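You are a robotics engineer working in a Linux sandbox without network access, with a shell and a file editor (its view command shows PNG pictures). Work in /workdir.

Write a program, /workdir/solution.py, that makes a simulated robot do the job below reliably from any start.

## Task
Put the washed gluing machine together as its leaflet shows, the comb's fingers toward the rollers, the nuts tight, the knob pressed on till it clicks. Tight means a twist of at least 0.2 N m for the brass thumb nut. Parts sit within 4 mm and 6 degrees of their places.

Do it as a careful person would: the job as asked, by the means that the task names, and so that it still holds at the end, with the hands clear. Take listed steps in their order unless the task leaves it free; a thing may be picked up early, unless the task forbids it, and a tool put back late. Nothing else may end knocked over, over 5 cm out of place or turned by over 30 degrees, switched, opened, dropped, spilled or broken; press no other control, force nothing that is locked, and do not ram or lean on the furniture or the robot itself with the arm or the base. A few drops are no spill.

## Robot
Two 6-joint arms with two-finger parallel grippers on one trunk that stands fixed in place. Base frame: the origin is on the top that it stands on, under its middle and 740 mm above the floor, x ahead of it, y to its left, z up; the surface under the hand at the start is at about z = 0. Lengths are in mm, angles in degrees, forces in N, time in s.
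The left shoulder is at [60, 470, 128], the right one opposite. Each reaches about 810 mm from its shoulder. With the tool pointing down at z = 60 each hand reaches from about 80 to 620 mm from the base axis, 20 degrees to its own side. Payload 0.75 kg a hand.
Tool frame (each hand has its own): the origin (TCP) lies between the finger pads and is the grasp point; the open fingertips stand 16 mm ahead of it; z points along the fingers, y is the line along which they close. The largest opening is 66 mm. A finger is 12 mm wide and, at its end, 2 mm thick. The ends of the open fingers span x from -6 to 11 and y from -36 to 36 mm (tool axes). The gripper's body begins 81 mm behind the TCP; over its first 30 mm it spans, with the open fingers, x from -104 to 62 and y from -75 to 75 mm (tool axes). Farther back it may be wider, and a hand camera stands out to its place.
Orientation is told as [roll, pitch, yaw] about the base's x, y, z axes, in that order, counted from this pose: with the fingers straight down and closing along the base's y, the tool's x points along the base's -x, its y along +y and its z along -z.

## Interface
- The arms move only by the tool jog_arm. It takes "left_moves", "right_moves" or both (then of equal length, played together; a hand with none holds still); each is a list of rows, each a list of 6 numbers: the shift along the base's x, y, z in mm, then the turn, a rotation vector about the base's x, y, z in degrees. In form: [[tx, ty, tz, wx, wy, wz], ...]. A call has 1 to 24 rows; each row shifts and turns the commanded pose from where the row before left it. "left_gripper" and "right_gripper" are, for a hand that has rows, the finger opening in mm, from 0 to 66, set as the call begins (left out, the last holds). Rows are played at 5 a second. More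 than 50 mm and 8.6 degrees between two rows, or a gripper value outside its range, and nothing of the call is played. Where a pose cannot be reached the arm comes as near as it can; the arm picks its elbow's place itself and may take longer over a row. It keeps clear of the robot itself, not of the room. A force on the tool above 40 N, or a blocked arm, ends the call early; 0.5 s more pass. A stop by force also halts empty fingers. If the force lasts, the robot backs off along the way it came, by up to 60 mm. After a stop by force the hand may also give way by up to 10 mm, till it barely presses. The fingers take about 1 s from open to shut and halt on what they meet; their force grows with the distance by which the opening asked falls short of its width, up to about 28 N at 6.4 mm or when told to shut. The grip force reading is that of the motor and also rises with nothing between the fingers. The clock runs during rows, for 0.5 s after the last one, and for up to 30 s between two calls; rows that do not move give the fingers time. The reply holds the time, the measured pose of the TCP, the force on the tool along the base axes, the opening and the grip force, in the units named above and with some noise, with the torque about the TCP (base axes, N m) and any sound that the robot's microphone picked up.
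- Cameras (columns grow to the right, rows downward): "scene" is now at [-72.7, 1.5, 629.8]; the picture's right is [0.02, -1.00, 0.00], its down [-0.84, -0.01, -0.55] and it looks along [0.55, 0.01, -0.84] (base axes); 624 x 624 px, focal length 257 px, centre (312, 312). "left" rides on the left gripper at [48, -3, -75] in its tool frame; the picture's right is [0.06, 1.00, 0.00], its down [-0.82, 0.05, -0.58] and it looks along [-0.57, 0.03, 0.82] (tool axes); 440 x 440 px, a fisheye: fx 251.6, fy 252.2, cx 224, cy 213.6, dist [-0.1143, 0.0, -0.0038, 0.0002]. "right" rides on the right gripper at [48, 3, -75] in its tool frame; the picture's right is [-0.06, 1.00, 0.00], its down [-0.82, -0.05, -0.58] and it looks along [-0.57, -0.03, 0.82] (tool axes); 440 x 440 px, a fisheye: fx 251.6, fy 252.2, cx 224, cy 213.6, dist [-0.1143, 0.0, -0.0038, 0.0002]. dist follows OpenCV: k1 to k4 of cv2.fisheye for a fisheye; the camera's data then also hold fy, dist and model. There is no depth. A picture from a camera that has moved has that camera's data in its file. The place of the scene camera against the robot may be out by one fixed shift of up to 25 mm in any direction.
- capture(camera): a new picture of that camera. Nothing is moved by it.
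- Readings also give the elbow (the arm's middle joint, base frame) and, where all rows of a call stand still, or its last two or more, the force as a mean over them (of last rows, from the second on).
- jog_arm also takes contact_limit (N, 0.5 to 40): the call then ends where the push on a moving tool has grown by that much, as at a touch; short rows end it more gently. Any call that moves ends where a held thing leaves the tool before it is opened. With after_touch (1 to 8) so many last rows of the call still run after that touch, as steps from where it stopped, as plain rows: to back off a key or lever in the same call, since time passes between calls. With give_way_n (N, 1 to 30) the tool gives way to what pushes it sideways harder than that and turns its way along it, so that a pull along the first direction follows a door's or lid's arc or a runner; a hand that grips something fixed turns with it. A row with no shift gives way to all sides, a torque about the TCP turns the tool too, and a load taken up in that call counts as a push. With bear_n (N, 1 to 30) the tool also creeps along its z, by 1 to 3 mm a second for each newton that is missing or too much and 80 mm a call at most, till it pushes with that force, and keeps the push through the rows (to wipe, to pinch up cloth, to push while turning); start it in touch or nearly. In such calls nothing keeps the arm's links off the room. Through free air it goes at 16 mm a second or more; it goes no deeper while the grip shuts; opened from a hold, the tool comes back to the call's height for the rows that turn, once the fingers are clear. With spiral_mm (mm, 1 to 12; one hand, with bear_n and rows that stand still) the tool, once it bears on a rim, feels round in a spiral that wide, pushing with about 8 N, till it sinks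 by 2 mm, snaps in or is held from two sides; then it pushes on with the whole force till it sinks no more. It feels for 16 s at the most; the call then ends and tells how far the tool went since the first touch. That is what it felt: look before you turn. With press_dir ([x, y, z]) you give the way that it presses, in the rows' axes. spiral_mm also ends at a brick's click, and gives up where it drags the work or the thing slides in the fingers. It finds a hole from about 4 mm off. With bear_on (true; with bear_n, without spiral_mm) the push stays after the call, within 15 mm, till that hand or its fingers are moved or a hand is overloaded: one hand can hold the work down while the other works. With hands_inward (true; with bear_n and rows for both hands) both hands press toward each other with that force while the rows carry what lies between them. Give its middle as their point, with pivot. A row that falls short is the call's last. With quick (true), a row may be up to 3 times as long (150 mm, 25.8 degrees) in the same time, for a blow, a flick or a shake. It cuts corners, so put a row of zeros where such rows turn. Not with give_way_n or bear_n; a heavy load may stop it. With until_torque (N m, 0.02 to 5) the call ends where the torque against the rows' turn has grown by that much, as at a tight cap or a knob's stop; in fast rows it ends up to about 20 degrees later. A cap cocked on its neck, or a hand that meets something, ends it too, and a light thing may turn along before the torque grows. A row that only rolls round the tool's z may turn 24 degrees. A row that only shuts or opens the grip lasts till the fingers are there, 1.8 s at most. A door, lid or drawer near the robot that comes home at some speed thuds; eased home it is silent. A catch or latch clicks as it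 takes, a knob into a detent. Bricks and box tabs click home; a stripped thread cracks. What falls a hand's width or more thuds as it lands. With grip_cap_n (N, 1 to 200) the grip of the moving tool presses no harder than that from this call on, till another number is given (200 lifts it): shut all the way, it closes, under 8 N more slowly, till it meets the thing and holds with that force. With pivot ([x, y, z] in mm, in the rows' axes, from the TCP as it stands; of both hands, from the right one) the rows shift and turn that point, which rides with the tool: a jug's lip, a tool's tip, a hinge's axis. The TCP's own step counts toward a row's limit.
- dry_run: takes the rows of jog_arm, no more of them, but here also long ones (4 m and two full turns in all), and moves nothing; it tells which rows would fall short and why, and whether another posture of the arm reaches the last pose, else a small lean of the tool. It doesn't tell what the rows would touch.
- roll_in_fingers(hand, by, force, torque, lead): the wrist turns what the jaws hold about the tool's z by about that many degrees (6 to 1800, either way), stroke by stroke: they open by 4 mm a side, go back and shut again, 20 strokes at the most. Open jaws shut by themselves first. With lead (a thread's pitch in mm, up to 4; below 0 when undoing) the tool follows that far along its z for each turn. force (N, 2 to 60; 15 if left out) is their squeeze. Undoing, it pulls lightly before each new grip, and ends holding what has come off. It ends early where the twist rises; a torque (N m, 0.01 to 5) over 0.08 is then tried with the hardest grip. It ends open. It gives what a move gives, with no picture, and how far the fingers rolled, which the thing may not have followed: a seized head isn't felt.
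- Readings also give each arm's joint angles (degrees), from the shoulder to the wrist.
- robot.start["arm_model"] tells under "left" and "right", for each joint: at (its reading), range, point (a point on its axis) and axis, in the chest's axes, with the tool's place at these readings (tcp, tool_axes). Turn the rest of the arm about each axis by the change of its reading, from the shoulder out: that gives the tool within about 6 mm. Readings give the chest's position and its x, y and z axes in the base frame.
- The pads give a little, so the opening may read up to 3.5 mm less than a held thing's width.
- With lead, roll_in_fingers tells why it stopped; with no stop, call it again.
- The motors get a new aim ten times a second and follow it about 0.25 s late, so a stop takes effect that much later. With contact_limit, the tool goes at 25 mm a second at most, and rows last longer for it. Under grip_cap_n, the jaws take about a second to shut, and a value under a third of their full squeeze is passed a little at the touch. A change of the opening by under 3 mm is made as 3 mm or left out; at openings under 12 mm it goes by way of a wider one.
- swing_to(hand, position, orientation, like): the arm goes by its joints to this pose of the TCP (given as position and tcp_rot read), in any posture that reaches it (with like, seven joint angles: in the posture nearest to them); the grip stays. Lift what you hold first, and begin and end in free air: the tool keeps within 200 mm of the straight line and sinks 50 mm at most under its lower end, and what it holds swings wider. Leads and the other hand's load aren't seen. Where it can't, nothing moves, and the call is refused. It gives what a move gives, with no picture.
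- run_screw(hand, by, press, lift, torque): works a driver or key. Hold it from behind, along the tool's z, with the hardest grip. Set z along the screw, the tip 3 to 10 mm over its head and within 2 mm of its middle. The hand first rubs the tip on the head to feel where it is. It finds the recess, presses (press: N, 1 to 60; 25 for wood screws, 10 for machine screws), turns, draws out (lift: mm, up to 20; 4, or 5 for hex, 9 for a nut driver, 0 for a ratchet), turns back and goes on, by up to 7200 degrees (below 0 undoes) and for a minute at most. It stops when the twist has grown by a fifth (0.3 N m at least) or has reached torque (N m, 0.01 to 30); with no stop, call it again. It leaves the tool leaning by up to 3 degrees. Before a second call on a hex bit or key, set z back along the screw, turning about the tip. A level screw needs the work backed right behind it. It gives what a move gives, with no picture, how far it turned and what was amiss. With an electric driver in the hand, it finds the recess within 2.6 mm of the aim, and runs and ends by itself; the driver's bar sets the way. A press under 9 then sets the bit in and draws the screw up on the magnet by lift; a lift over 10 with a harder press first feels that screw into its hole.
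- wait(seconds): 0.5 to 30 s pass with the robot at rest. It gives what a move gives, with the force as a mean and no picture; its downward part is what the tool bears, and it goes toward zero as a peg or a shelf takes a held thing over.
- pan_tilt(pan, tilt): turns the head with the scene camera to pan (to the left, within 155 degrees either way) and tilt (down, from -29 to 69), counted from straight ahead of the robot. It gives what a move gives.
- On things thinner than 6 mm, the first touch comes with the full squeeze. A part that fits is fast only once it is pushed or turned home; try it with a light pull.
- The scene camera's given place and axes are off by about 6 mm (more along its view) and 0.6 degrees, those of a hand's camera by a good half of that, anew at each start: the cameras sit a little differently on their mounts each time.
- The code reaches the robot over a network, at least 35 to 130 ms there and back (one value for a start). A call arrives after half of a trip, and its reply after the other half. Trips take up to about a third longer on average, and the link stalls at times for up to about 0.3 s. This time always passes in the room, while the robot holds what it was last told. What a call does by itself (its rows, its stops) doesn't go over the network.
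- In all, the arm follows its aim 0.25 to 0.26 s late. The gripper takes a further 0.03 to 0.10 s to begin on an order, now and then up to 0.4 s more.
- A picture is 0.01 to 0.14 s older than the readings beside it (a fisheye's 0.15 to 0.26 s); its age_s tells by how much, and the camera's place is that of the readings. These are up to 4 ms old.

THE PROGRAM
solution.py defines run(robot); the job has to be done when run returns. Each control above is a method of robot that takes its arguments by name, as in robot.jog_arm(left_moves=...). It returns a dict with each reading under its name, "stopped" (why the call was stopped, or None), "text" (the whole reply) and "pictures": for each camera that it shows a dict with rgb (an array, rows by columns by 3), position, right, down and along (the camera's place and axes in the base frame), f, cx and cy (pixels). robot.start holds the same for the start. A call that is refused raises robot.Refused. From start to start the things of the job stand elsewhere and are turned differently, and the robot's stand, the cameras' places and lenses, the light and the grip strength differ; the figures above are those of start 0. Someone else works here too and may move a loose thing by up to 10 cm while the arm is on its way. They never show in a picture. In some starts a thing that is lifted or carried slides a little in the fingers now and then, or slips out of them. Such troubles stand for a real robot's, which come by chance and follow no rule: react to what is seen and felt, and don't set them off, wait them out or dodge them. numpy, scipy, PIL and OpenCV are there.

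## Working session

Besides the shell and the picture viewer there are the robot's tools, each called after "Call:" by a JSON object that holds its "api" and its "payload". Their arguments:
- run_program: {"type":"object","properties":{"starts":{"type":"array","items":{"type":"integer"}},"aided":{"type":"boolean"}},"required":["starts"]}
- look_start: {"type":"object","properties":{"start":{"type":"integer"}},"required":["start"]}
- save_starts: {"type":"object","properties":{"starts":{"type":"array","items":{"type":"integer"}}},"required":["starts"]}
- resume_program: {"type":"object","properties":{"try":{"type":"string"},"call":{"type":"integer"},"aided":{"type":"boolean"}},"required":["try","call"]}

Start 0 reads:
time_s: 0.0
left_position: [395.9, 469.2, 262.4]
left_tcp_rot: [0.1, 1.2, -0.1]
left_contact_force: [-0.3, -0.3, 0.2]
left_moment: [0.0, -0.03, -0.01]
left_finger_gap: 65.9
left_grasp_force: 0.1
left_joint angles: [0.2, -3.5, 0.0, 87.5, -0.1, 97.1, 0.0]
left_elbow: [100.9, 469.9, 430.9]
right_position: [360.6, -335.0, 269.9]
right_tcp_rot: [-0.4, 1.1, 0.1]
right_contact_force: [0.1, -0.6, 0.7]
right_moment: [-0.01, -0.02, -0.01]
right_finger_gap: 65.9
right_grasp_force: 0.1
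right_joint angles: [24.1, -4.5, 0.0, 87.2, 0.1, 98.5, 24.0]
right_elbow: [93.0, -455.0, 431.8]
chest position: [0.1, -0.0, 128.1]
chest axes: [[1.0, -0.0002, 0.0], [0.0002, 1.0, 0.0], [0.0, 0.0, 1.0]]
head pan, tilt: [1.0, 56.7]
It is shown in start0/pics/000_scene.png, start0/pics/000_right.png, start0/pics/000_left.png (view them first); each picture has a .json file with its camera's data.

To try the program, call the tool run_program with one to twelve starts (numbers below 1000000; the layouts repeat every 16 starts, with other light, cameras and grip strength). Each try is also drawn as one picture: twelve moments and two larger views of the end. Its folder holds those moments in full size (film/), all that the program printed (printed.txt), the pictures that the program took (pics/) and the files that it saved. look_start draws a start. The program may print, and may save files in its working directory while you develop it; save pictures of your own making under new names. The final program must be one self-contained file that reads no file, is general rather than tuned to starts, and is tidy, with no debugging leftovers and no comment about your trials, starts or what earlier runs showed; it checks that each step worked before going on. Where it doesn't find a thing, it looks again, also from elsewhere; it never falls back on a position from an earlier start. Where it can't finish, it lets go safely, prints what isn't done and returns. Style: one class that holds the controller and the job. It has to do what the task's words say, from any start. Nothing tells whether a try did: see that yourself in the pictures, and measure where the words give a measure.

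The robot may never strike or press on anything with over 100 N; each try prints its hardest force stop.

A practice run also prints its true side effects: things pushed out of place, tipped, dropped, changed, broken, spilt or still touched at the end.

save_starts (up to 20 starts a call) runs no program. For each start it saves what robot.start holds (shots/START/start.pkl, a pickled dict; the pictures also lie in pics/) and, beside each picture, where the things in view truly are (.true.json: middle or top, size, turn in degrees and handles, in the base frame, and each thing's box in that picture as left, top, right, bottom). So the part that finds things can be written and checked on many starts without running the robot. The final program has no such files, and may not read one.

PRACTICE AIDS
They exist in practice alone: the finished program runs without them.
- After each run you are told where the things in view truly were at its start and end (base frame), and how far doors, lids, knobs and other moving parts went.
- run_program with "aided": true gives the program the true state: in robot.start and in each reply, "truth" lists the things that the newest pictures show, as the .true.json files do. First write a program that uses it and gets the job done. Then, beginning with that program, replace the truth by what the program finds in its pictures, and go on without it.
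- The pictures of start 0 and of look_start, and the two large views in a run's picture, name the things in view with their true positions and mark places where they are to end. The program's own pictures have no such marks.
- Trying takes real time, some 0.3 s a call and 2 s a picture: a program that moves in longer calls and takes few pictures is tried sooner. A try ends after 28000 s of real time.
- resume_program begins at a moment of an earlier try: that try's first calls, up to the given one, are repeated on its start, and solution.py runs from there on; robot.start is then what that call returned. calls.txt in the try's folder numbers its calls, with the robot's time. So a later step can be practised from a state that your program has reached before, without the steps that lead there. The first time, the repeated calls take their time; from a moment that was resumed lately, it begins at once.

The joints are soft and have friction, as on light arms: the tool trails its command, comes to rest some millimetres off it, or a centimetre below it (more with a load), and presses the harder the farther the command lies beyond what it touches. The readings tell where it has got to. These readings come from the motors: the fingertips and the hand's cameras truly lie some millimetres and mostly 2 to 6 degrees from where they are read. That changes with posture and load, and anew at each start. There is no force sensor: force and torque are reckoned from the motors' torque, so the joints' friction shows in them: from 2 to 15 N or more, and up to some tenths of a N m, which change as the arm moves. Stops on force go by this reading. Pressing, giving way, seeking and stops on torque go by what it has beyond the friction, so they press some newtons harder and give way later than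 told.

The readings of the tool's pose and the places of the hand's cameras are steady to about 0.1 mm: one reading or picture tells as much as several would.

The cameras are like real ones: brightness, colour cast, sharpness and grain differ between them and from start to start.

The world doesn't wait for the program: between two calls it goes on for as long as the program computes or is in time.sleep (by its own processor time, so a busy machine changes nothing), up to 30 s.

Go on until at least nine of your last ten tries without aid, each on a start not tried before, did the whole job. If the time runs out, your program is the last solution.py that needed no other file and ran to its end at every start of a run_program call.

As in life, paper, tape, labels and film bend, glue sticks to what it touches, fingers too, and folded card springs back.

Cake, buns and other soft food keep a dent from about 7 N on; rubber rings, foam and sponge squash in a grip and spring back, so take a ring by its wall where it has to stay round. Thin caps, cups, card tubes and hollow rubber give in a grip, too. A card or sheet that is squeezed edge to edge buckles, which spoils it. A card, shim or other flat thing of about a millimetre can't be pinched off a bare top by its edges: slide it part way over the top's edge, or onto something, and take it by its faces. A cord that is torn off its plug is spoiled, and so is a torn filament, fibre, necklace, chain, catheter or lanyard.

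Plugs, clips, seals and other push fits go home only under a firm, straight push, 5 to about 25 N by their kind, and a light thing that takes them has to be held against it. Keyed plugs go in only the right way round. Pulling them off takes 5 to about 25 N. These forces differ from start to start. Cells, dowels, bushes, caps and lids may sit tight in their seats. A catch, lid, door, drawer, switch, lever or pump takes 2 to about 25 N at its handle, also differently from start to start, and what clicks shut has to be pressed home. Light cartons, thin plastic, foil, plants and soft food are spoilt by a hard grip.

```bash
cd /workdir; ls -laR . | head -50; cat start0/pics/*.json; nproc; free -g; python3 -c "import cv2, scipy, numpy; print(cv2.__version__, scipy.__version__, numpy.__version__)"; pip list 2>/dev/null
```

```text
.:
total 16
drwxr-xr-x  4 agent agent 4096 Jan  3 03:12 .
drwxr-xr-x 22 root  root  4096 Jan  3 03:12 ..
drwxr-xr-x  2 agent agent 4096 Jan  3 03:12 pics
drwxr-xr-x  3 agent agent 4096 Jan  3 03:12 start0

./pics:
total 8
drwxr-xr-x 2 agent agent 4096 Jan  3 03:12 .
drwxr-xr-x 4 agent agent 4096 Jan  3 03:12 ..

./start0:
total 12
drwxr-xr-x 3 agent agent 4096 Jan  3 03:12 .
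drwxr-xr-x 4 agent agent 4096 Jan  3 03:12 ..
drwxr-xr-x 2 agent agent 4096 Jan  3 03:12 pics

./start0/pics:
total 1016
drwxr-xr-x 2 agent agent   4096 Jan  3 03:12 .
drwxr-xr-x 3 agent agent   4096 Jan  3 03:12 ..
-rw-r--r-- 1 agent agent    269 Jan  1  1970 000_left.json
-rw-r--r-- 1 agent agent 271349 Jan  1  1970 000_left.png
-rw-r--r-- 1 agent agent    269 Jan  1  1970 000_right.json
-rw-r--r-- 1 agent agent 229281 Jan  1  1970 000_right.png
-rw-r--r-- 1 agent agent    192 Jan  1  1970 000_scene.json
-rw-r--r-- 1 agent agent 514323 Jan  1  1970 000_scene.png
{"position": [349.5, 465.7, 337.9], "right": [-0.0584, 0.9982, 0.0057], "down": [0.8282, 0.0453, 0.5586], "along": [0.5573, 0.0373, -0.8294], "f": 251.6, "cx": 224.0, "cy": 213.6, "fy": 252.2, "dist": [-0.1143, 0.0, -0.0038, 0.0002], "model": "fisheye", "age_s": 0.188}{"position": [314.9, -331.3, 345.2], "right": [0.0574, 0.9984, -0.005], "down": [0.8278, -0.0449, 0.5592], "along": [0.558, -0.0363, -0.8291], "f": 251.6, "cx": 224.0, "cy": 213.6, "fy": 252.2, "dist": [-0.1143, 0.0, -0.0038, 0.0002], "model": "fisheye", "age_s": 0.24}{"position": [-72.7, 1.5, 629.8], "right": [0.0165, -0.9999, 0.0], "down": [-0.8354, -0.0138, -0.5494], "along": [0.5493, 0.0091, -0.8356], "f": 256.6, "cx": 312.0, "cy": 312.0, "age_s": 0.03}2
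               total        used        free      shared  buff/cache   available
Mem:               3           0           3           0           0           3
Swap:              0           0           0
4.12.0 1.16.1 2.3.5
```

View /workdir/start0/pics/000_scene.png

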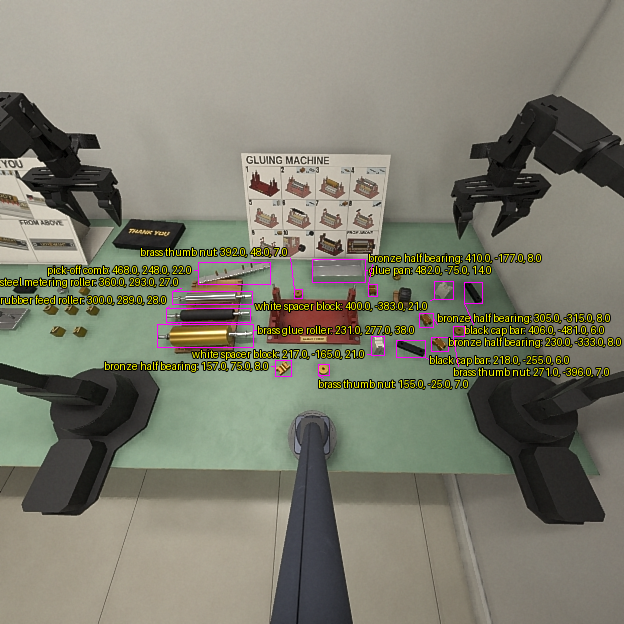

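View /workdir/start0/pics/000_right.png

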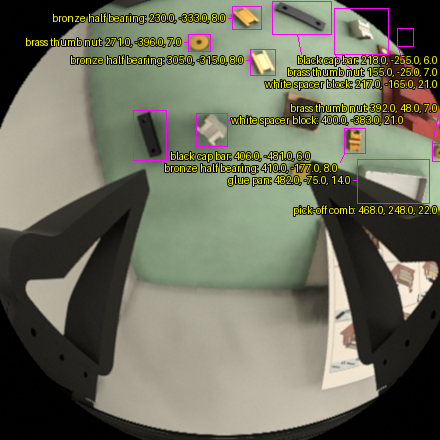

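View /workdir/start0/pics/000_left.png

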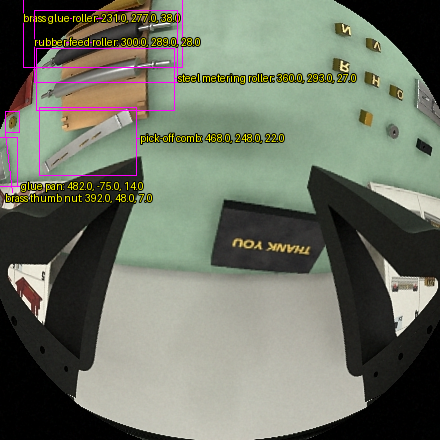

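Call:
{"api": "save_starts", "payload": {"starts": [0,1,2,3,4,5,6,7,8,9,10,11,12,13,14,15]}}

```text
shots/0: start.pkl, pics/000_scene.true.json, pics/000_right.true.json, pics/000_left.true.json
shots/1: start.pkl, pics/000_scene.true.json, pics/000_right.true.json, pics/000_left.true.json
shots/2: start.pkl, pics/000_scene.true.json, pics/000_right.true.json, pics/000_left.true.json
shots/3: start.pkl, 
shots/4: start.pkl, pics/000_scene.true.json, pics/000_right.true.json, pics/000_left.true.json
shots/5: start.pkl, pics/000_scene.true.json, pics/000_right.true.json, pics/000_left.true.json
shots/6: start.pkl, 
shots/7: start.pkl, 
shots/8: start.pkl, 
shots/9: start.pkl, pics/000_scene.true.json, pics/000_right.true.json, pics/000_left.true.json
shots/10: start.pkl, 
shots/11: start.pkl, pics/000_scene.true.json, pics/000_right.true.json, pics/000_left.true.json
shots/12: start.pkl, 
shots/13: start.pkl, 
shots/14: start.pkl, pics/000_scene.true.json, pics/000_right.true.json, pics/000_left.true.json
shots/15: start.pkl, pics/000_scene.true.json, pics/000_right.true.json, pics/000_left.true.json
```

```bash
cd /workdir; ls -R shots | head -30; cat shots/0/pics/*scene*.true.json 2>/dev/null || find shots -name "*.true.json" | head
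```

```text
shots:
0
1
10
11
12
13
14
15
2
3
4
5
6
7
8
9

shots/0:
pics
start.pkl

shots/0/pics:
000_left.json
000_left.png
000_left.true.json
000_right.json
000_right.png
000_right.true.json
000_scene.json
{"time_s": 0.0, "things": [{"name": "glue pan", "centre": [482.0, -75.0, 14.0], "size": [160.0, 68.0, 28.0], "yaw": 92.0, "tilt": 0, "foot_top_z": [0.0, 28.0], "box": [312, 259, 365, 282]}, {"name": "bronze half bearing", "centre": [157.0, 75.0, 8.0], "size": [19.0, 32.0, 16.0], "yaw": 44.0, "tilt": 0, "foot_top_z": [0.0, 16.0], "box": [275, 360, 291, 376]}, {"name": "white spacer block", "centre": [400.0, -383.0, 21.0], "size": [19.0, 32.0, 42.0], "yaw": -49.0, "tilt": 0, "foot_top_z": [0.0, 42.0], "box": [434, 281, 453, 299]}, {"name": "bronze half bearing", "centre": [230.0, -333.0, 8.0], "size": [19.0, 32.0, 16.0], "yaw": -56.0, "tilt": 180, "foot_top_z": [0.0, 16.0], "box": [431, 337, 448, 351]}, {"name": "black cap bar", "centre": [218.0, -255.0, 6.0], "size": [18.0, 70.0, 12.0], "yaw": -24.0, "tilt": 0, "foot_top_z": [0.0, 12.0], "box": [396, 340, 425, 357]}, {"name": "bronze half bearing", "centre": [410.0, -177.0, 8.0], "size": [19.0, 32.0, 16.0], "yaw": -88.0, "tilt": 0, "foot_top_z": [0.0, 16.0], "box": [368, 284, 377, 296]}, {"name": "white spacer block", "centre": [217.0, -165.0, 21.0], "size": [19.0, 32.0, 42.0], "yaw": 94.0, "tilt": 0, "foot_top_z": [0.0, 42.0], "box": [371, 336, 384, 355]}, {"name": "bronze half bearing", "centre": [305.0, -315.0, 8.0], "size": [19.0, 32.0, 16.0], "yaw": -69.0, "tilt": 180, "foot_top_z": [0.0, 16.0], "box": [419, 313, 433, 327]}, {"name": "black cap bar", "centre": [406.0, -481.0, 6.0], "size": [18.0, 70.0, 12.0], "yaw": 100.0, "tilt": 0, "foot_top_z": [0.0, 12.0], "box": [464, 282, 482, 303]}, {"name": "brass glue roller",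 "centre": [231.0, 277.0, 38.0], "size": [52.0, 52.0, 240.0], "yaw": -177.0, "tilt": 90, "foot_top_z": [11.0, 65.0], "box": [157, 324, 253, 347]}, {"name": "rubber feed roller", "centre": [300.0, 289.0, 28.0], "size": [32.0, 32.0, 224.0], "yaw": -177.0, "tilt": 90, "foot_top_z": [11.0, 45.0], "box": [166, 308, 250, 322]}, {"name": "steel metering roller", "centre": [360.0, 293.0, 27.0], "size": [30.0, 30.0, 224.0], "yaw": -177.0, "tilt": 90, "foot_top_z": [11.0, 43.0], "box": [172, 291, 252, 304]}, {"name": "pick-off comb", "centre": [468.0, 248.0, 22.0], "size": [222.0, 31.0, 22.0], "yaw": 113.0, "tilt": 90, "foot_top_z": [-1.0, 44.0], "box": [198, 262, 270, 284]}, {"name": "brass thumb nut", "centre": [271.0, -396.0, 7.0], "size": [26.0, 26.0, 13.0], "yaw": 132.0, "tilt": 0, "foot_top_z": [0.0, 13.0], "box": [453, 326, 464, 336]}, {"name": "brass thumb nut", "centre": [392.0, 48.0, 7.0], "size": [26.0, 26.0, 13.0], "yaw": 55.0, "tilt": 0, "foot_top_z": [0.0, 13.0], "box": [294, 289, 302, 298]}, {"name": "brass thumb nut", "centre": [155.0, -25.0, 7.0], "size": [26.0, 26.0, 13.0], "yaw": -167.0, "tilt": 0, "foot_top_z": [0.0, 13.0], "box": [318, 364, 329, 375]}]}
```

```bash
cd /workdir; for i in 0 1 2 3 4 5 6 7 8 9 10 11 12 13 14 15; do echo == $i; ls shots/$i/pics; done; python3 -c "
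import pickle
d=pickle.load(open('shots/0/start.pkl','rb'))
for k,v in d.items():
    if k=='pictures':
        for c,p in v.items(): print(c,{a:(b if a!='rgb' else b.shape) for a,b in p.items()})
    else: print(k,':',v)
"
```

```text
== 0
000_left.json
000_left.png
000_left.true.json
000_right.json
000_right.png
000_right.true.json
000_scene.json
000_scene.png
000_scene.true.json
== 1
000_left.json
000_left.png
000_left.true.json
000_right.json
000_right.png
000_right.true.json
000_scene.json
000_scene.png
000_scene.true.json
== 2
000_left.json
000_left.png
000_left.true.json
000_right.json
000_right.png
000_right.true.json
000_scene.json
000_scene.png
000_scene.true.json
== 3
000_left.json
000_left.png
000_right.json
000_right.png
000_scene.json
000_scene.png
== 4
000_left.json
000_left.png
000_left.true.json
000_right.json
000_right.png
000_right.true.json
000_scene.json
000_scene.png
000_scene.true.json
== 5
000_left.json
000_left.png
000_left.true.json
000_right.json
000_right.png
000_right.true.json
000_scene.json
000_scene.png
000_scene.true.json
== 6
000_left.json
000_left.png
000_right.json
000_right.png
000_scene.json
000_scene.png
== 7
000_left.json
000_left.png
000_right.json
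000_right.png
000_scene.json
000_scene.png
== 8
000_left.json
000_left.png
000_right.json
000_right.png
000_scene.json
000_scene.png
== 9
000_left.json
000_left.png
000_left.true.json
000_right.json
000_right.png
000_right.true.json
000_scene.json
000_scene.png
000_scene.true.json
== 10
000_left.json
000_left.png
000_right.json
000_right.png
000_scene.json
000_scene.png
== 11
000_left.json
000_left.png
000_left.true.json
000_right.json
000_right.png
000_right.true.json
000_scene.json
000_scene.png
000_scene.true.json
== 12
000_left.json
000_left.png
000_right.json
000_right.png
000_scene.json
000_scene.png
== 13
000_left.json
000_left.png
000_right.json
000_right.png
000_scene.json
000_scene.png
== 14
000_left.json
000_left.png
000_left.true.json
000_right.json
000_right.png
000_right.true.json
000_scene.json
000_scene.png
000_scene.true.json
== 15
000_left.json
000_left.png
000_left.true.json
000_right.json
000_right.png
000_right.true.json
000_scene.json
000_scene.png
000_scene.true.json
stopped : None
text : time_s: 0.0
left_position: [395.9, 469.2, 262.4]
left_tcp_rot: [0.1, 1.2, -0.1]
left_contact_force: [-0.3, -0.3, 0.2]
left_moment: [0.0, -0.03, -0.01]
left_finger_gap: 65.9
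left_grasp_force: 0.1
left_joint angles: [0.2, -3.5, 0.0, 87.5, -0.1, 97.1, 0.0]
left_elbow: [100.9, 469.9, 430.9]
right_position: [360.6, -335.0, 269.9]
right_tcp_rot: [-0.4, 1.1, 0.1]
right_contact_force: [0.1, -0.6, 0.7]
right_moment: [-0.01, -0.02, -0.01]
right_finger_gap: 65.9
right_grasp_force: 0.1
right_joint angles: [24.1, -4.5, 0.0, 87.2, 0.1, 98.5, 24.0]
right_elbow: [93.0, -455.0, 431.8]
chest position: [0.1, -0.0, 128.1]
chest axes: [[1.0, -0.0002, 0.0], [0.0002, 1.0, 0.0], [0.0, 0.0, 1.0]]
head pan, tilt: [1.0, 56.7]
time_s : 0.0
left_position : [395.9, 469.2, 262.4]
left_tcp_rot : [0.1, 1.2, -0.1]
left_contact_force : [-0.3, -0.3, 0.2]
left_moment : [0.0, -0.03, -0.01]
left_finger_gap : 65.9
left_grasp_force : 0.1
left_joint angles : [0.2, -3.5, 0.0, 87.5, -0.1, 97.1, 0.0]
left_elbow : [100.9, 469.9, 430.9]
right_position : [360.6, -335.0, 269.9]
right_tcp_rot : [-0.4, 1.1, 0.1]
right_contact_force : [0.1, -0.6, 0.7]
right_moment : [-0.01, -0.02, -0.01]
right_finger_gap : 65.9
right_grasp_force : 0.1
right_joint angles : [24.1, -4.5, 0.0, 87.2, 0.1, 98.5, 24.0]
right_elbow : [93.0, -455.0, 431.8]
chest position : [0.1, -0.0, 128.1]
chest axes : [[1.0, -0.0002, 0.0], [0.0002, 1.0, 0.0], [0.0, 0.0, 1.0]]
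head pan, tilt : [1.0, 56.7]
scene {'position': array([-72.7,   1.5, 629.8]), 'right': array([ 0.0165, -0.9999,  0.    ]), 'down': array([-0.8354, -0.0138, -0.5494]), 'along': array([ 0.5493,  0.0091, -0.8356]), 'f': 256.6, 'cx': 312.0, 'cy': 312.0, 'age_s': 0.03, 'rgb': (624, 624, 3)}
right {'position': array([ 314.9, -331.3,  345.2]), 'right': array([ 0.0574,  0.9984, -0.005 ]), 'down': array([ 0.8278, -0.0449,  0.5592]), 'along': array([ 0.558 , -0.0363, -0.8291]), 'f': 251.6, 'cx': 224.0, 'cy': 213.6, 'fy': 252.2, 'dist': array([-0.1143,  0.    , -0.0038,  0.0002]), 'model': 'fisheye', 'age_s': 0.24, 'rgb': (440, 440, 3)}
left {'position': array([349.5, 465.7, 337.9]), 'right': array([-0.0584,  0.9982,  0.0057]), 'down': array([0.8282, 0.0453, 0.5586]), 'along': array([ 0.5573,  0.0373, -0.8294]), 'f': 251.6, 'cx': 224.0, 'cy': 213.6, 'fy': 252.2, 'dist': array([-0.1143,  0.    , -0.0038,  0.0002]), 'model': 'fisheye', 'age_s': 0.188, 'rgb': (440, 440, 3)}
arm_model : {'left': {'at': [0.18, -3.46, 0.0, 87.55, -0.11, 97.11, 0.01], 'range': [[-175.0, 175.0], [-104.0, 70.0], [0.0, 0.0], [2.0, 178.0], [-175.0, 175.0], [-105.0, 126.0], [-175.0, 175.0]], 'point': [[60.0, 470.0, -48.0], [60.0, 470.0, 0.0], [60.0, 470.0, 0.0], [101.3, 469.9, 303.1], [300.3, 469.2, 323.7], [399.7, 468.9, 334.0], [397.5, 469.1, 229.3]], 'axis': [[0.0, 0.0, -1.0], [0.0032, 1.0, 0.0], [0.0, 0.0, 0.0], [0.0032, 1.0, 0.0], [-0.9947, 0.0032, -0.103], [0.003, 1.0, 0.0019], [0.021, -0.0019, 0.9998]], 'slides': [False, False, False, False, False, False, False], 'tcp': [395.6, 469.3, 134.3], 'tool_axes': [[-0.9998, 0.0019, 0.0202], [0.0019, 1.0, 0.0019], [-0.0202, 0.0019, -0.9998]]}, 'right': {'at': [24.12, -4.48, 0.0, 87.2, 0.14, 98.45, 23.98], 'range': [[-175.0, 175.0], [-104.0, 70.0], [0.0, 0.0], [2.0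, 178.0], [-175.0, 175.0], [-105.0, 126.0], [-175.0, 175.0]], 'point': [[60.0, -470.0, -48.0], [60.0, -470.0, 0.0], [60.0, -470.0, 0.0], [92.8, -455.3, 303.8], [273.9, -374.3, 329.1], [364.4, -333.7, 341.7], [362.4, -334.4, 237.0]], 'axis': [[0.0, 0.0, 1.0], [-0.4086, 0.9127, 0.0], [0.0, 0.0, 0.0], [-0.4086, 0.9127, 0.0], [0.9054, 0.4053, 0.1266], [-0.4088, 0.9126, 0.0024], [-0.0197, -0.0063, -0.9998]], 'slides': [False, False, False, False, False, False, False], 'tcp': [360.6, -335.0, 142.0], 'tool_axes': [[-0.9998, -0.0018, 0.0189], [-0.0019, 1.0, -0.0062], [-0.0189, -0.0062, -0.9998]]}}
```

```bash
cd /workdir; python3 -c "
from PIL import Image
im=Image.open('shots/0/pics/000_scene.png'); print(im.size)
im.crop((230,140,400,270)).resize((1360,1040),Image.LANCZOS).save('/tmp/leaf.png')
im.crop((140,240,500,390)).resize((1800,750),Image.LANCZOS).save('/tmp/tab.png')
"
```

```text
(624, 624)
```

View /tmp/leaf.png

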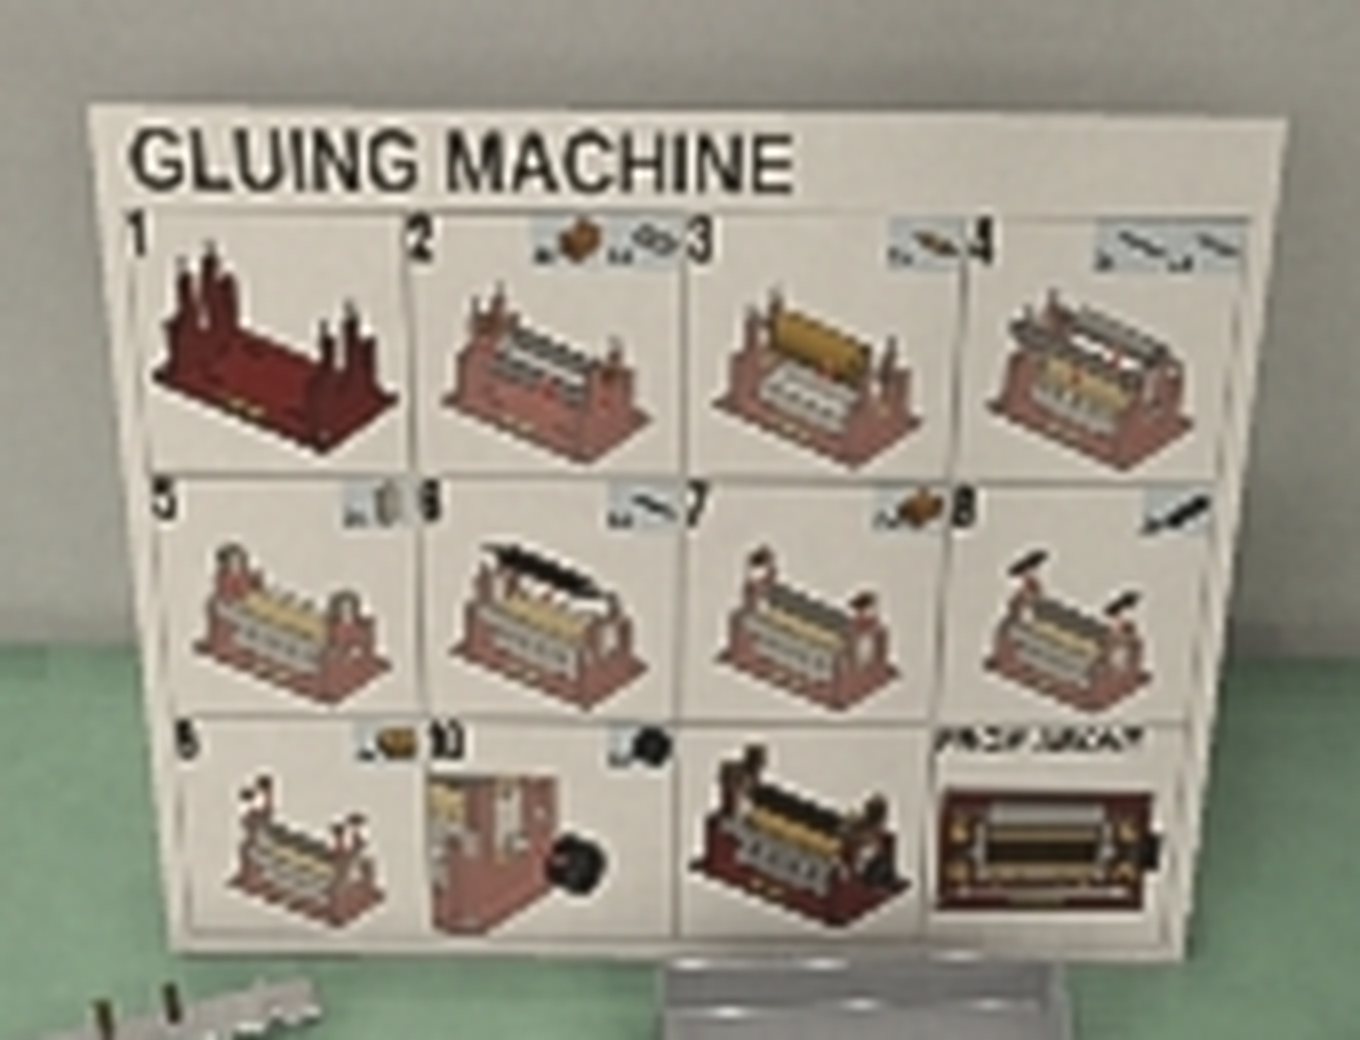

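View /tmp/tab.png

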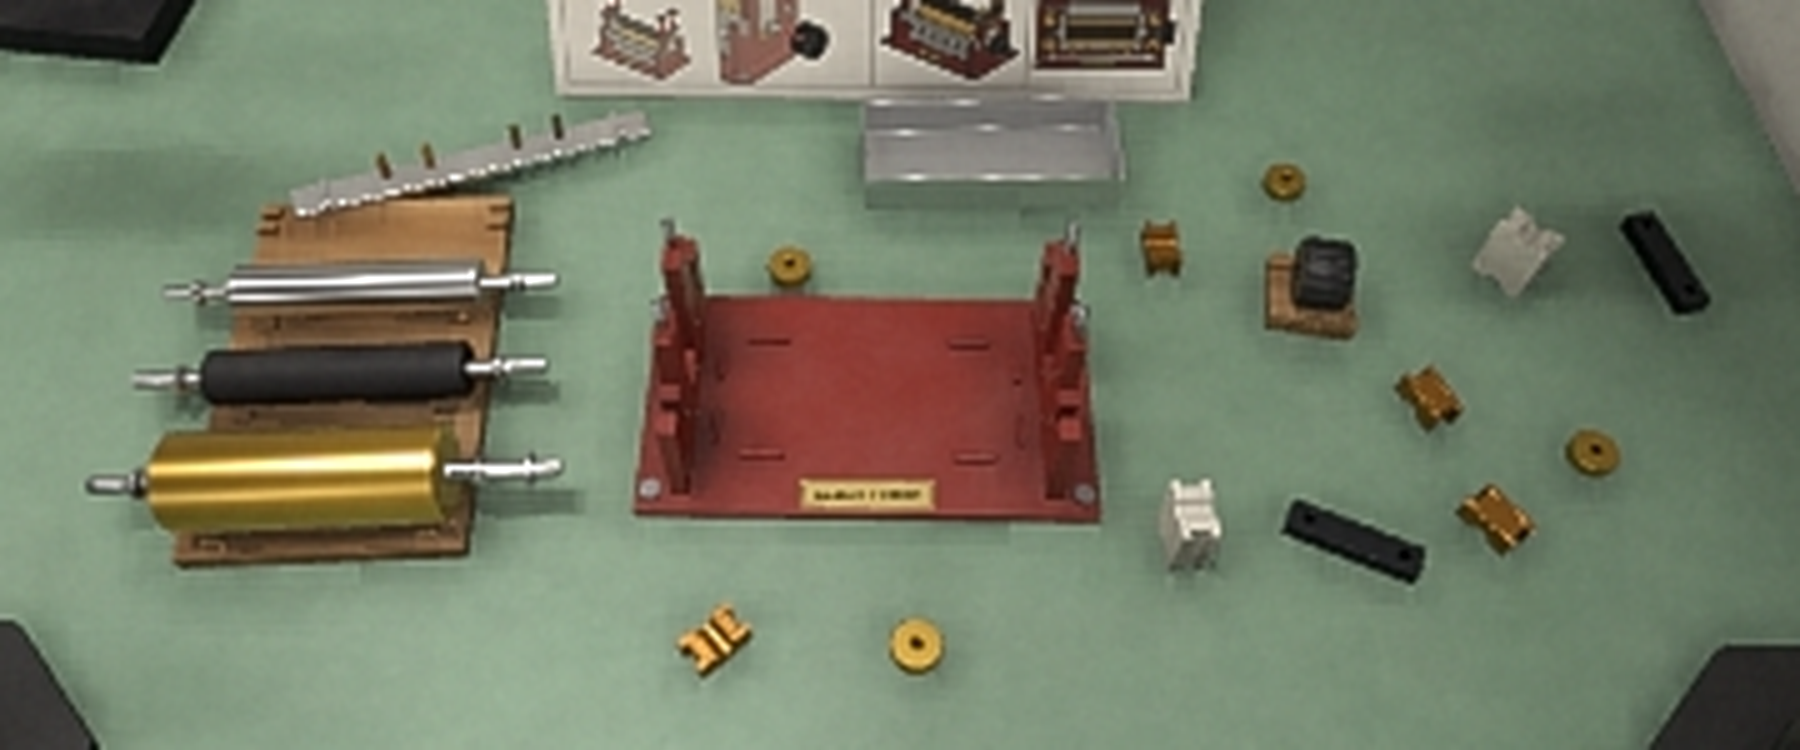

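```bash
cd /workdir; python3 -c "
from PIL import Image, ImageDraw
for k in range(2):
    W=Image.new('RGB',(2*1000,4*480))
    for i in range(8):
        s=k*8+i
        im=Image.open(f'shots/{s}/pics/000_scene.png').crop((110,210,510,402)).resize((1000,480),Image.LANCZOS)
        ImageDraw.Draw(im).text((5,5),str(s),fill=(255,0,0))
        W.paste(im,((i%2)*1000,(i//2)*480))
    W.save(f'/tmp/all{k}.png')
"
python3 -c "
import json
for s in [0,1,2,4,5,9,11,14,15]:
    print('==',s)
    seen={}
    for c in ['scene','left','right']:
        d=json.load(open(f'shots/{s}/pics/000_{c}.true.json'))
        for t in d['things']:
            seen[(t['name'],tuple(t['centre']))]=t
    for k,t in sorted(seen.items()):
        print({a:b for a,b in t.items() if a!='box'}.values())
" | sed 's/dict_values//' | head -90
```

```text
== 0
(['black cap bar', [218.0, -255.0, 6.0], [18.0, 70.0, 12.0], -24.0, 0, [0.0, 12.0]])
(['black cap bar', [406.0, -481.0, 6.0], [18.0, 70.0, 12.0], 100.0, 0, [0.0, 12.0]])
(['brass glue roller', [231.0, 277.0, 38.0], [52.0, 52.0, 240.0], -177.0, 90, [11.0, 65.0]])
(['brass thumb nut', [155.0, -25.0, 7.0], [26.0, 26.0, 13.0], -167.0, 0, [0.0, 13.0]])
(['brass thumb nut', [271.0, -396.0, 7.0], [26.0, 26.0, 13.0], 132.0, 0, [0.0, 13.0]])
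(['brass thumb nut', [392.0, 48.0, 7.0], [26.0, 26.0, 13.0], 55.0, 0, [0.0, 13.0]])
(['bronze half bearing', [157.0, 75.0, 8.0], [19.0, 32.0, 16.0], 44.0, 0, [0.0, 16.0]])
(['bronze half bearing', [230.0, -333.0, 8.0], [19.0, 32.0, 16.0], -56.0, 180, [0.0, 16.0]])
(['bronze half bearing', [305.0, -315.0, 8.0], [19.0, 32.0, 16.0], -69.0, 180, [0.0, 16.0]])
(['bronze half bearing', [410.0, -177.0, 8.0], [19.0, 32.0, 16.0], -88.0, 0, [0.0, 16.0]])
(['glue pan', [482.0, -75.0, 14.0], [160.0, 68.0, 28.0], 92.0, 0, [0.0, 28.0]])
(['pick-off comb', [468.0, 248.0, 22.0], [222.0, 31.0, 22.0], 113.0, 90, [-1.0, 44.0]])
(['rubber feed roller', [300.0, 289.0, 28.0], [32.0, 32.0, 224.0], -177.0, 90, [11.0, 45.0]])
(['steel metering roller', [360.0, 293.0, 27.0], [30.0, 30.0, 224.0], -177.0, 90, [11.0, 43.0]])
(['white spacer block', [217.0, -165.0, 21.0], [19.0, 32.0, 42.0], 94.0, 0, [0.0, 42.0]])
(['white spacer block', [400.0, -383.0, 21.0], [19.0, 32.0, 42.0], -49.0, 0, [0.0, 42.0]])
== 1
(['black cap bar', [459.0, -115.0, 6.0], [18.0, 70.0, 12.0], 178.0, 0, [0.0, 12.0]])
(['black cap bar', [544.0, -462.0, 6.0], [18.0, 70.0, 12.0], -86.0, 0, [0.0, 12.0]])
(['brass glue roller', [261.0, 382.0, 38.0], [52.0, 52.0, 240.0], 159.0, 90, [11.0, 65.0]])
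(['brass thumb nut', [197.0, -234.0, 7.0], [26.0, 26.0, 13.0], -72.0, 0, [0.0, 13.0]])
(['brass thumb nut', [268.0, -410.0, 7.0], [26.0, 26.0, 13.0], -132.0, 0, [0.0, 13.0]])
(['brass thumb nut', [439.0, -339.0, 7.0], [26.0, 26.0, 13.0], -89.0, 0, [0.0, 13.0]])
(['bronze half bearing', [106.0, 15.0, 8.0], [19.0, 32.0, 16.0], 160.0, 0, [0.0, 16.0]])
(['bronze half bearing', [120.0, -301.0, 8.0], [19.0, 32.0, 16.0], -125.0, 180, [0.0, 16.0]])
(['bronze half bearing', [247.0, -305.0, 8.0], [19.0, 32.0, 16.0], -53.0, 180, [0.0, 16.0]])
(['bronze half bearing', [270.0, -193.0, 8.0], [19.0, 32.0, 16.0], 127.0, 0, [0.0, 16.0]])
(['glue pan', [438.0, 63.0, 14.0], [160.0, 68.0, 28.0], -90.0, 0, [0.0, 28.0]])
(['pick-off comb', [518.0, 360.0, 11.0], [222.0, 31.0, 22.0], -91.0, 0, [0.0, 22.0]])
(['rubber feed roller', [328.0, 365.0, 28.0], [32.0, 32.0, 224.0], 159.0, 90, [11.0, 45.0]])
(['steel metering roller', [384.0, 343.0, 27.0], [30.0, 30.0, 224.0], 159.0, 90, [11.0, 43.0]])
(['white spacer block', [316.0, 163.0, 21.0], [19.0, 32.0, 42.0], 177.0, 0, [0.0, 42.0]])
(['white spacer block', [557.0, -340.0, 21.0], [19.0, 32.0, 42.0], -103.0, 0, [0.0, 42.0]])
== 2
(['black cap bar', [154.0, -103.0, 6.0], [18.0, 70.0, 12.0], 86.0, 0, [0.0, 12.0]])
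(['black cap bar', [321.0, -306.0, 6.0], [18.0, 70.0, 12.0], 12.0, 0, [0.0, 12.0]])
(['brass glue roller', [159.0, 244.0, 38.0], [52.0, 52.0, 240.0], 174.0, 90, [11.0, 65.0]])
(['brass thumb nut', [68.0, -261.0, 7.0], [26.0, 26.0, 13.0], -24.0, 0, [0.0, 13.0]])
(['brass thumb nut', [173.0, -192.0, 7.0], [26.0, 26.0, 13.0], -152.0, 0, [0.0, 13.0]])
(['brass thumb nut', [390.0, -273.0, 7.0], [26.0, 26.0, 13.0], 144.0, 0, [0.0, 13.0]])
(['bronze half bearing', [252.0, -333.0, 8.0], [19.0, 32.0, 16.0], -99.0, 180, [0.0, 16.0]])
(['bronze half bearing', [376.0, -417.0, 8.0], [19.0, 32.0, 16.0], -58.0, 180, [0.0, 16.0]])
(['bronze half bearing', [443.0, -228.0, 8.0], [19.0, 32.0, 16.0], -81.0, 0, [0.0, 16.0]])
(['bronze half bearing', [559.0, -418.0, 8.0], [19.0, 32.0, 16.0], 6.0, 0, [0.0, 16.0]])
(['glue pan', [457.0, 92.0, 14.0], [160.0, 68.0, 28.0], 105.0, 0, [0.0, 28.0]])
(['pick-off comb', [346.0, 214.0, 24.0], [222.0, 31.0, 22.0], 77.0, 0, [13.0, 35.0]])
(['rubber feed roller', [229.0, 245.0, 28.0], [32.0, 32.0, 224.0], 174.0, 90, [11.0, 45.0]])
(['steel metering roller', [289.0, 239.0, 27.0], [30.0, 30.0, 224.0], 174.0, 90, [11.0, 43.0]])
(['white spacer block', [178.0, -293.0, 21.0], [19.0, 32.0, 42.0], -155.0, 0, [0.0, 42.0]])
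(['white spacer block', [539.0, -348.0, 21.0], [19.0, 32.0, 42.0], 129.0, 0, [0.0, 42.0]])
== 4
(['black cap bar', [445.0, -175.0, 6.0], [18.0, 70.0, 12.0], -67.0, 0, [0.0, 12.0]])
(['black cap bar', [476.0, -349.0, 6.0], [18.0, 70.0, 12.0], 105.0, 0, [0.0, 12.0]])
(['brass glue roller', [159.0, 262.0, 38.0], [52.0, 52.0, 240.0], 178.0, 90, [11.0, 65.0]])
(['brass thumb nut', [208.0, -543.0, 7.0], [26.0, 26.0, 13.0], -2.0, 0, [0.0, 13.0]])
(['brass thumb nut', [333.0, -384.0, 7.0], [26.0, 26.0, 13.0], -77.0, 0, [0.0, 13.0]])
(['brass thumb nut', [378.0, -384.0, 7.0], [26.0, 26.0, 13.0], -1.0, 0, [0.0, 13.0]])
(['bronze half bearing', [119.0, -324.0, 8.0], [19.0, 32.0, 16.0], -130.0, 180, [0.0, 16.0]])
(['bronze half bearing', [164.0, -226.0, 8.0], [19.0, 32.0, 16.0], -60.0, 0, [0.0, 16.0]])
(['bronze half bearing', [167.0, -90.0, 8.0], [19.0, 32.0, 16.0], -143.0, 0, [0.0, 16.0]])
(['bronze half bearing', [278.0, -350.0, 8.0], [19.0, 32.0, 16.0], -125.0, 180, [0.0, 16.0]])
(['glue pan', [451.0, -44.0, 14.0], [160.0, 68.0, 28.0], 95.0, 0, [0.0, 28.0]])
(['pick-off comb', [498.0, 275.0, 11.0], [222.0, 31.0, 22.0], 89.0, 0, [0.0, 22.0]])
(['rubber feed roller', [228.0, 267.0, 28.0], [32.0, 32.0, 224.0], 178.0, 90, [11.0, 45.0]])
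(['steel metering roller', [288.0, 264.0, 27.0], [30.0, 30.0, 224.0], 178.0, 90, [11.0, 43.0]])
(['white spacer block', [254.0, -517.0, 21.0], [19.0, 32.0, 42.0], -1.0, 0, [0.0, 42.0]])
(['white spacer block', [312.0, -285.0, 21.0], [19.0, 32.0, 42.0], 158.0, 0, [0.0, 42.0]])
== 5
(['black cap bar', [381.0, -390.0, 6.0], [18.0, 70.0, 12.0], 122.0, 0, [0.0, 12.0]])
(['black cap bar', [444.0, -149.0, 6.0], [18.0, 70.0, 12.0], 47.0, 0, [0.0, 12.0]])
(['brass glue roller', [180.0, 287.0, 38.0], [52.0, 52.0, 240.0], 175.0, 90, [11.0, 65.0]])
(['brass thumb nut', [127.0, -86.0, 7.0], [26.0, 26.0, 13.0], 8.0, 0, [0.0, 13.0]])
(['brass thumb nut', [229.0, -255.0, 7.0], [26.0, 26.0, 13.0], -76.0, 0, [0.0, 13.0]])
(['brass thumb nut', [369.0, -519.0, 7.0], [26.0, 26.0, 13.0], -155.0, 0, [0.0, 13.0]])
(['bronze half bearing', [150.0, -363.0, 8.0], [19.0, 32.0, 16.0], -96.0, 180, [0.0, 16.0]])
(['bronze half bearing', [256.0, -213.0, 8.0], [19.0, 32.0, 16.0], -90.0, 0, [0.0, 16.0]])
(['bronze half bearing', [306.0, -320.0, 8.0], [19.0, 32.0, 16.0], -71.0, 180, [0.0, 16.0]])
(['bronze half bearing', [491.0, -535.0, 8.0], [19.0, 32.0, 16.0], 41.0, 0, [0.0, 16.0]])
(['glue pan', [474.0, 17.0, 14.0], [160.0, 68.0, 28.0], -94.0, 0, [0.0, 28.0]])
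(['pick-off comb', [452.0, 310.0, 19.0], [222.0, 31.0, 22.0], 18.0, 4, [0.0, 37.0]])
(['rubber feed roller', [250.0, 288.0, 28.0], [32.0, 32.0, 224.0], 175.0, 90, [11.0, 45.0]])
(['steel metering roller', [310.0, 282.0, 27.0], [30.0, 30.0, 224.0], 175.0, 90, [11.0, 43.0]])
(['white spacer block', [217.0, -95.0, 21.0], [19.0, 32.0, 42.0], -174.0, 0, [0.0, 42.0]])
(['white spacer block', [269.0, -450.0, 21.0], [19.0, 32.0, 42.0], -48.0, 0, [0.0, 42.0]])
== 9
(['black cap bar', [242.0, -507.0, 6.0], [18.0, 70.0, 12.0], -47.0, 0, [0.0, 12.0]])
(['black cap bar', [395.0, -215.0, 6.0], [18.0, 70.0, 12.0], 73.0, 0, [0.0, 12.0]])
(['brass glue roller', [244.0, 253.0, 38.0], [52.0, 52.0, 240.0], -165.0, 90, [11.0, 65.0]])
(['brass thumb nut', [352.0, -333.0, 7.0], [26.0, 26.0, 13.0], -21.0, 0, [0.0, 13.0]])
```

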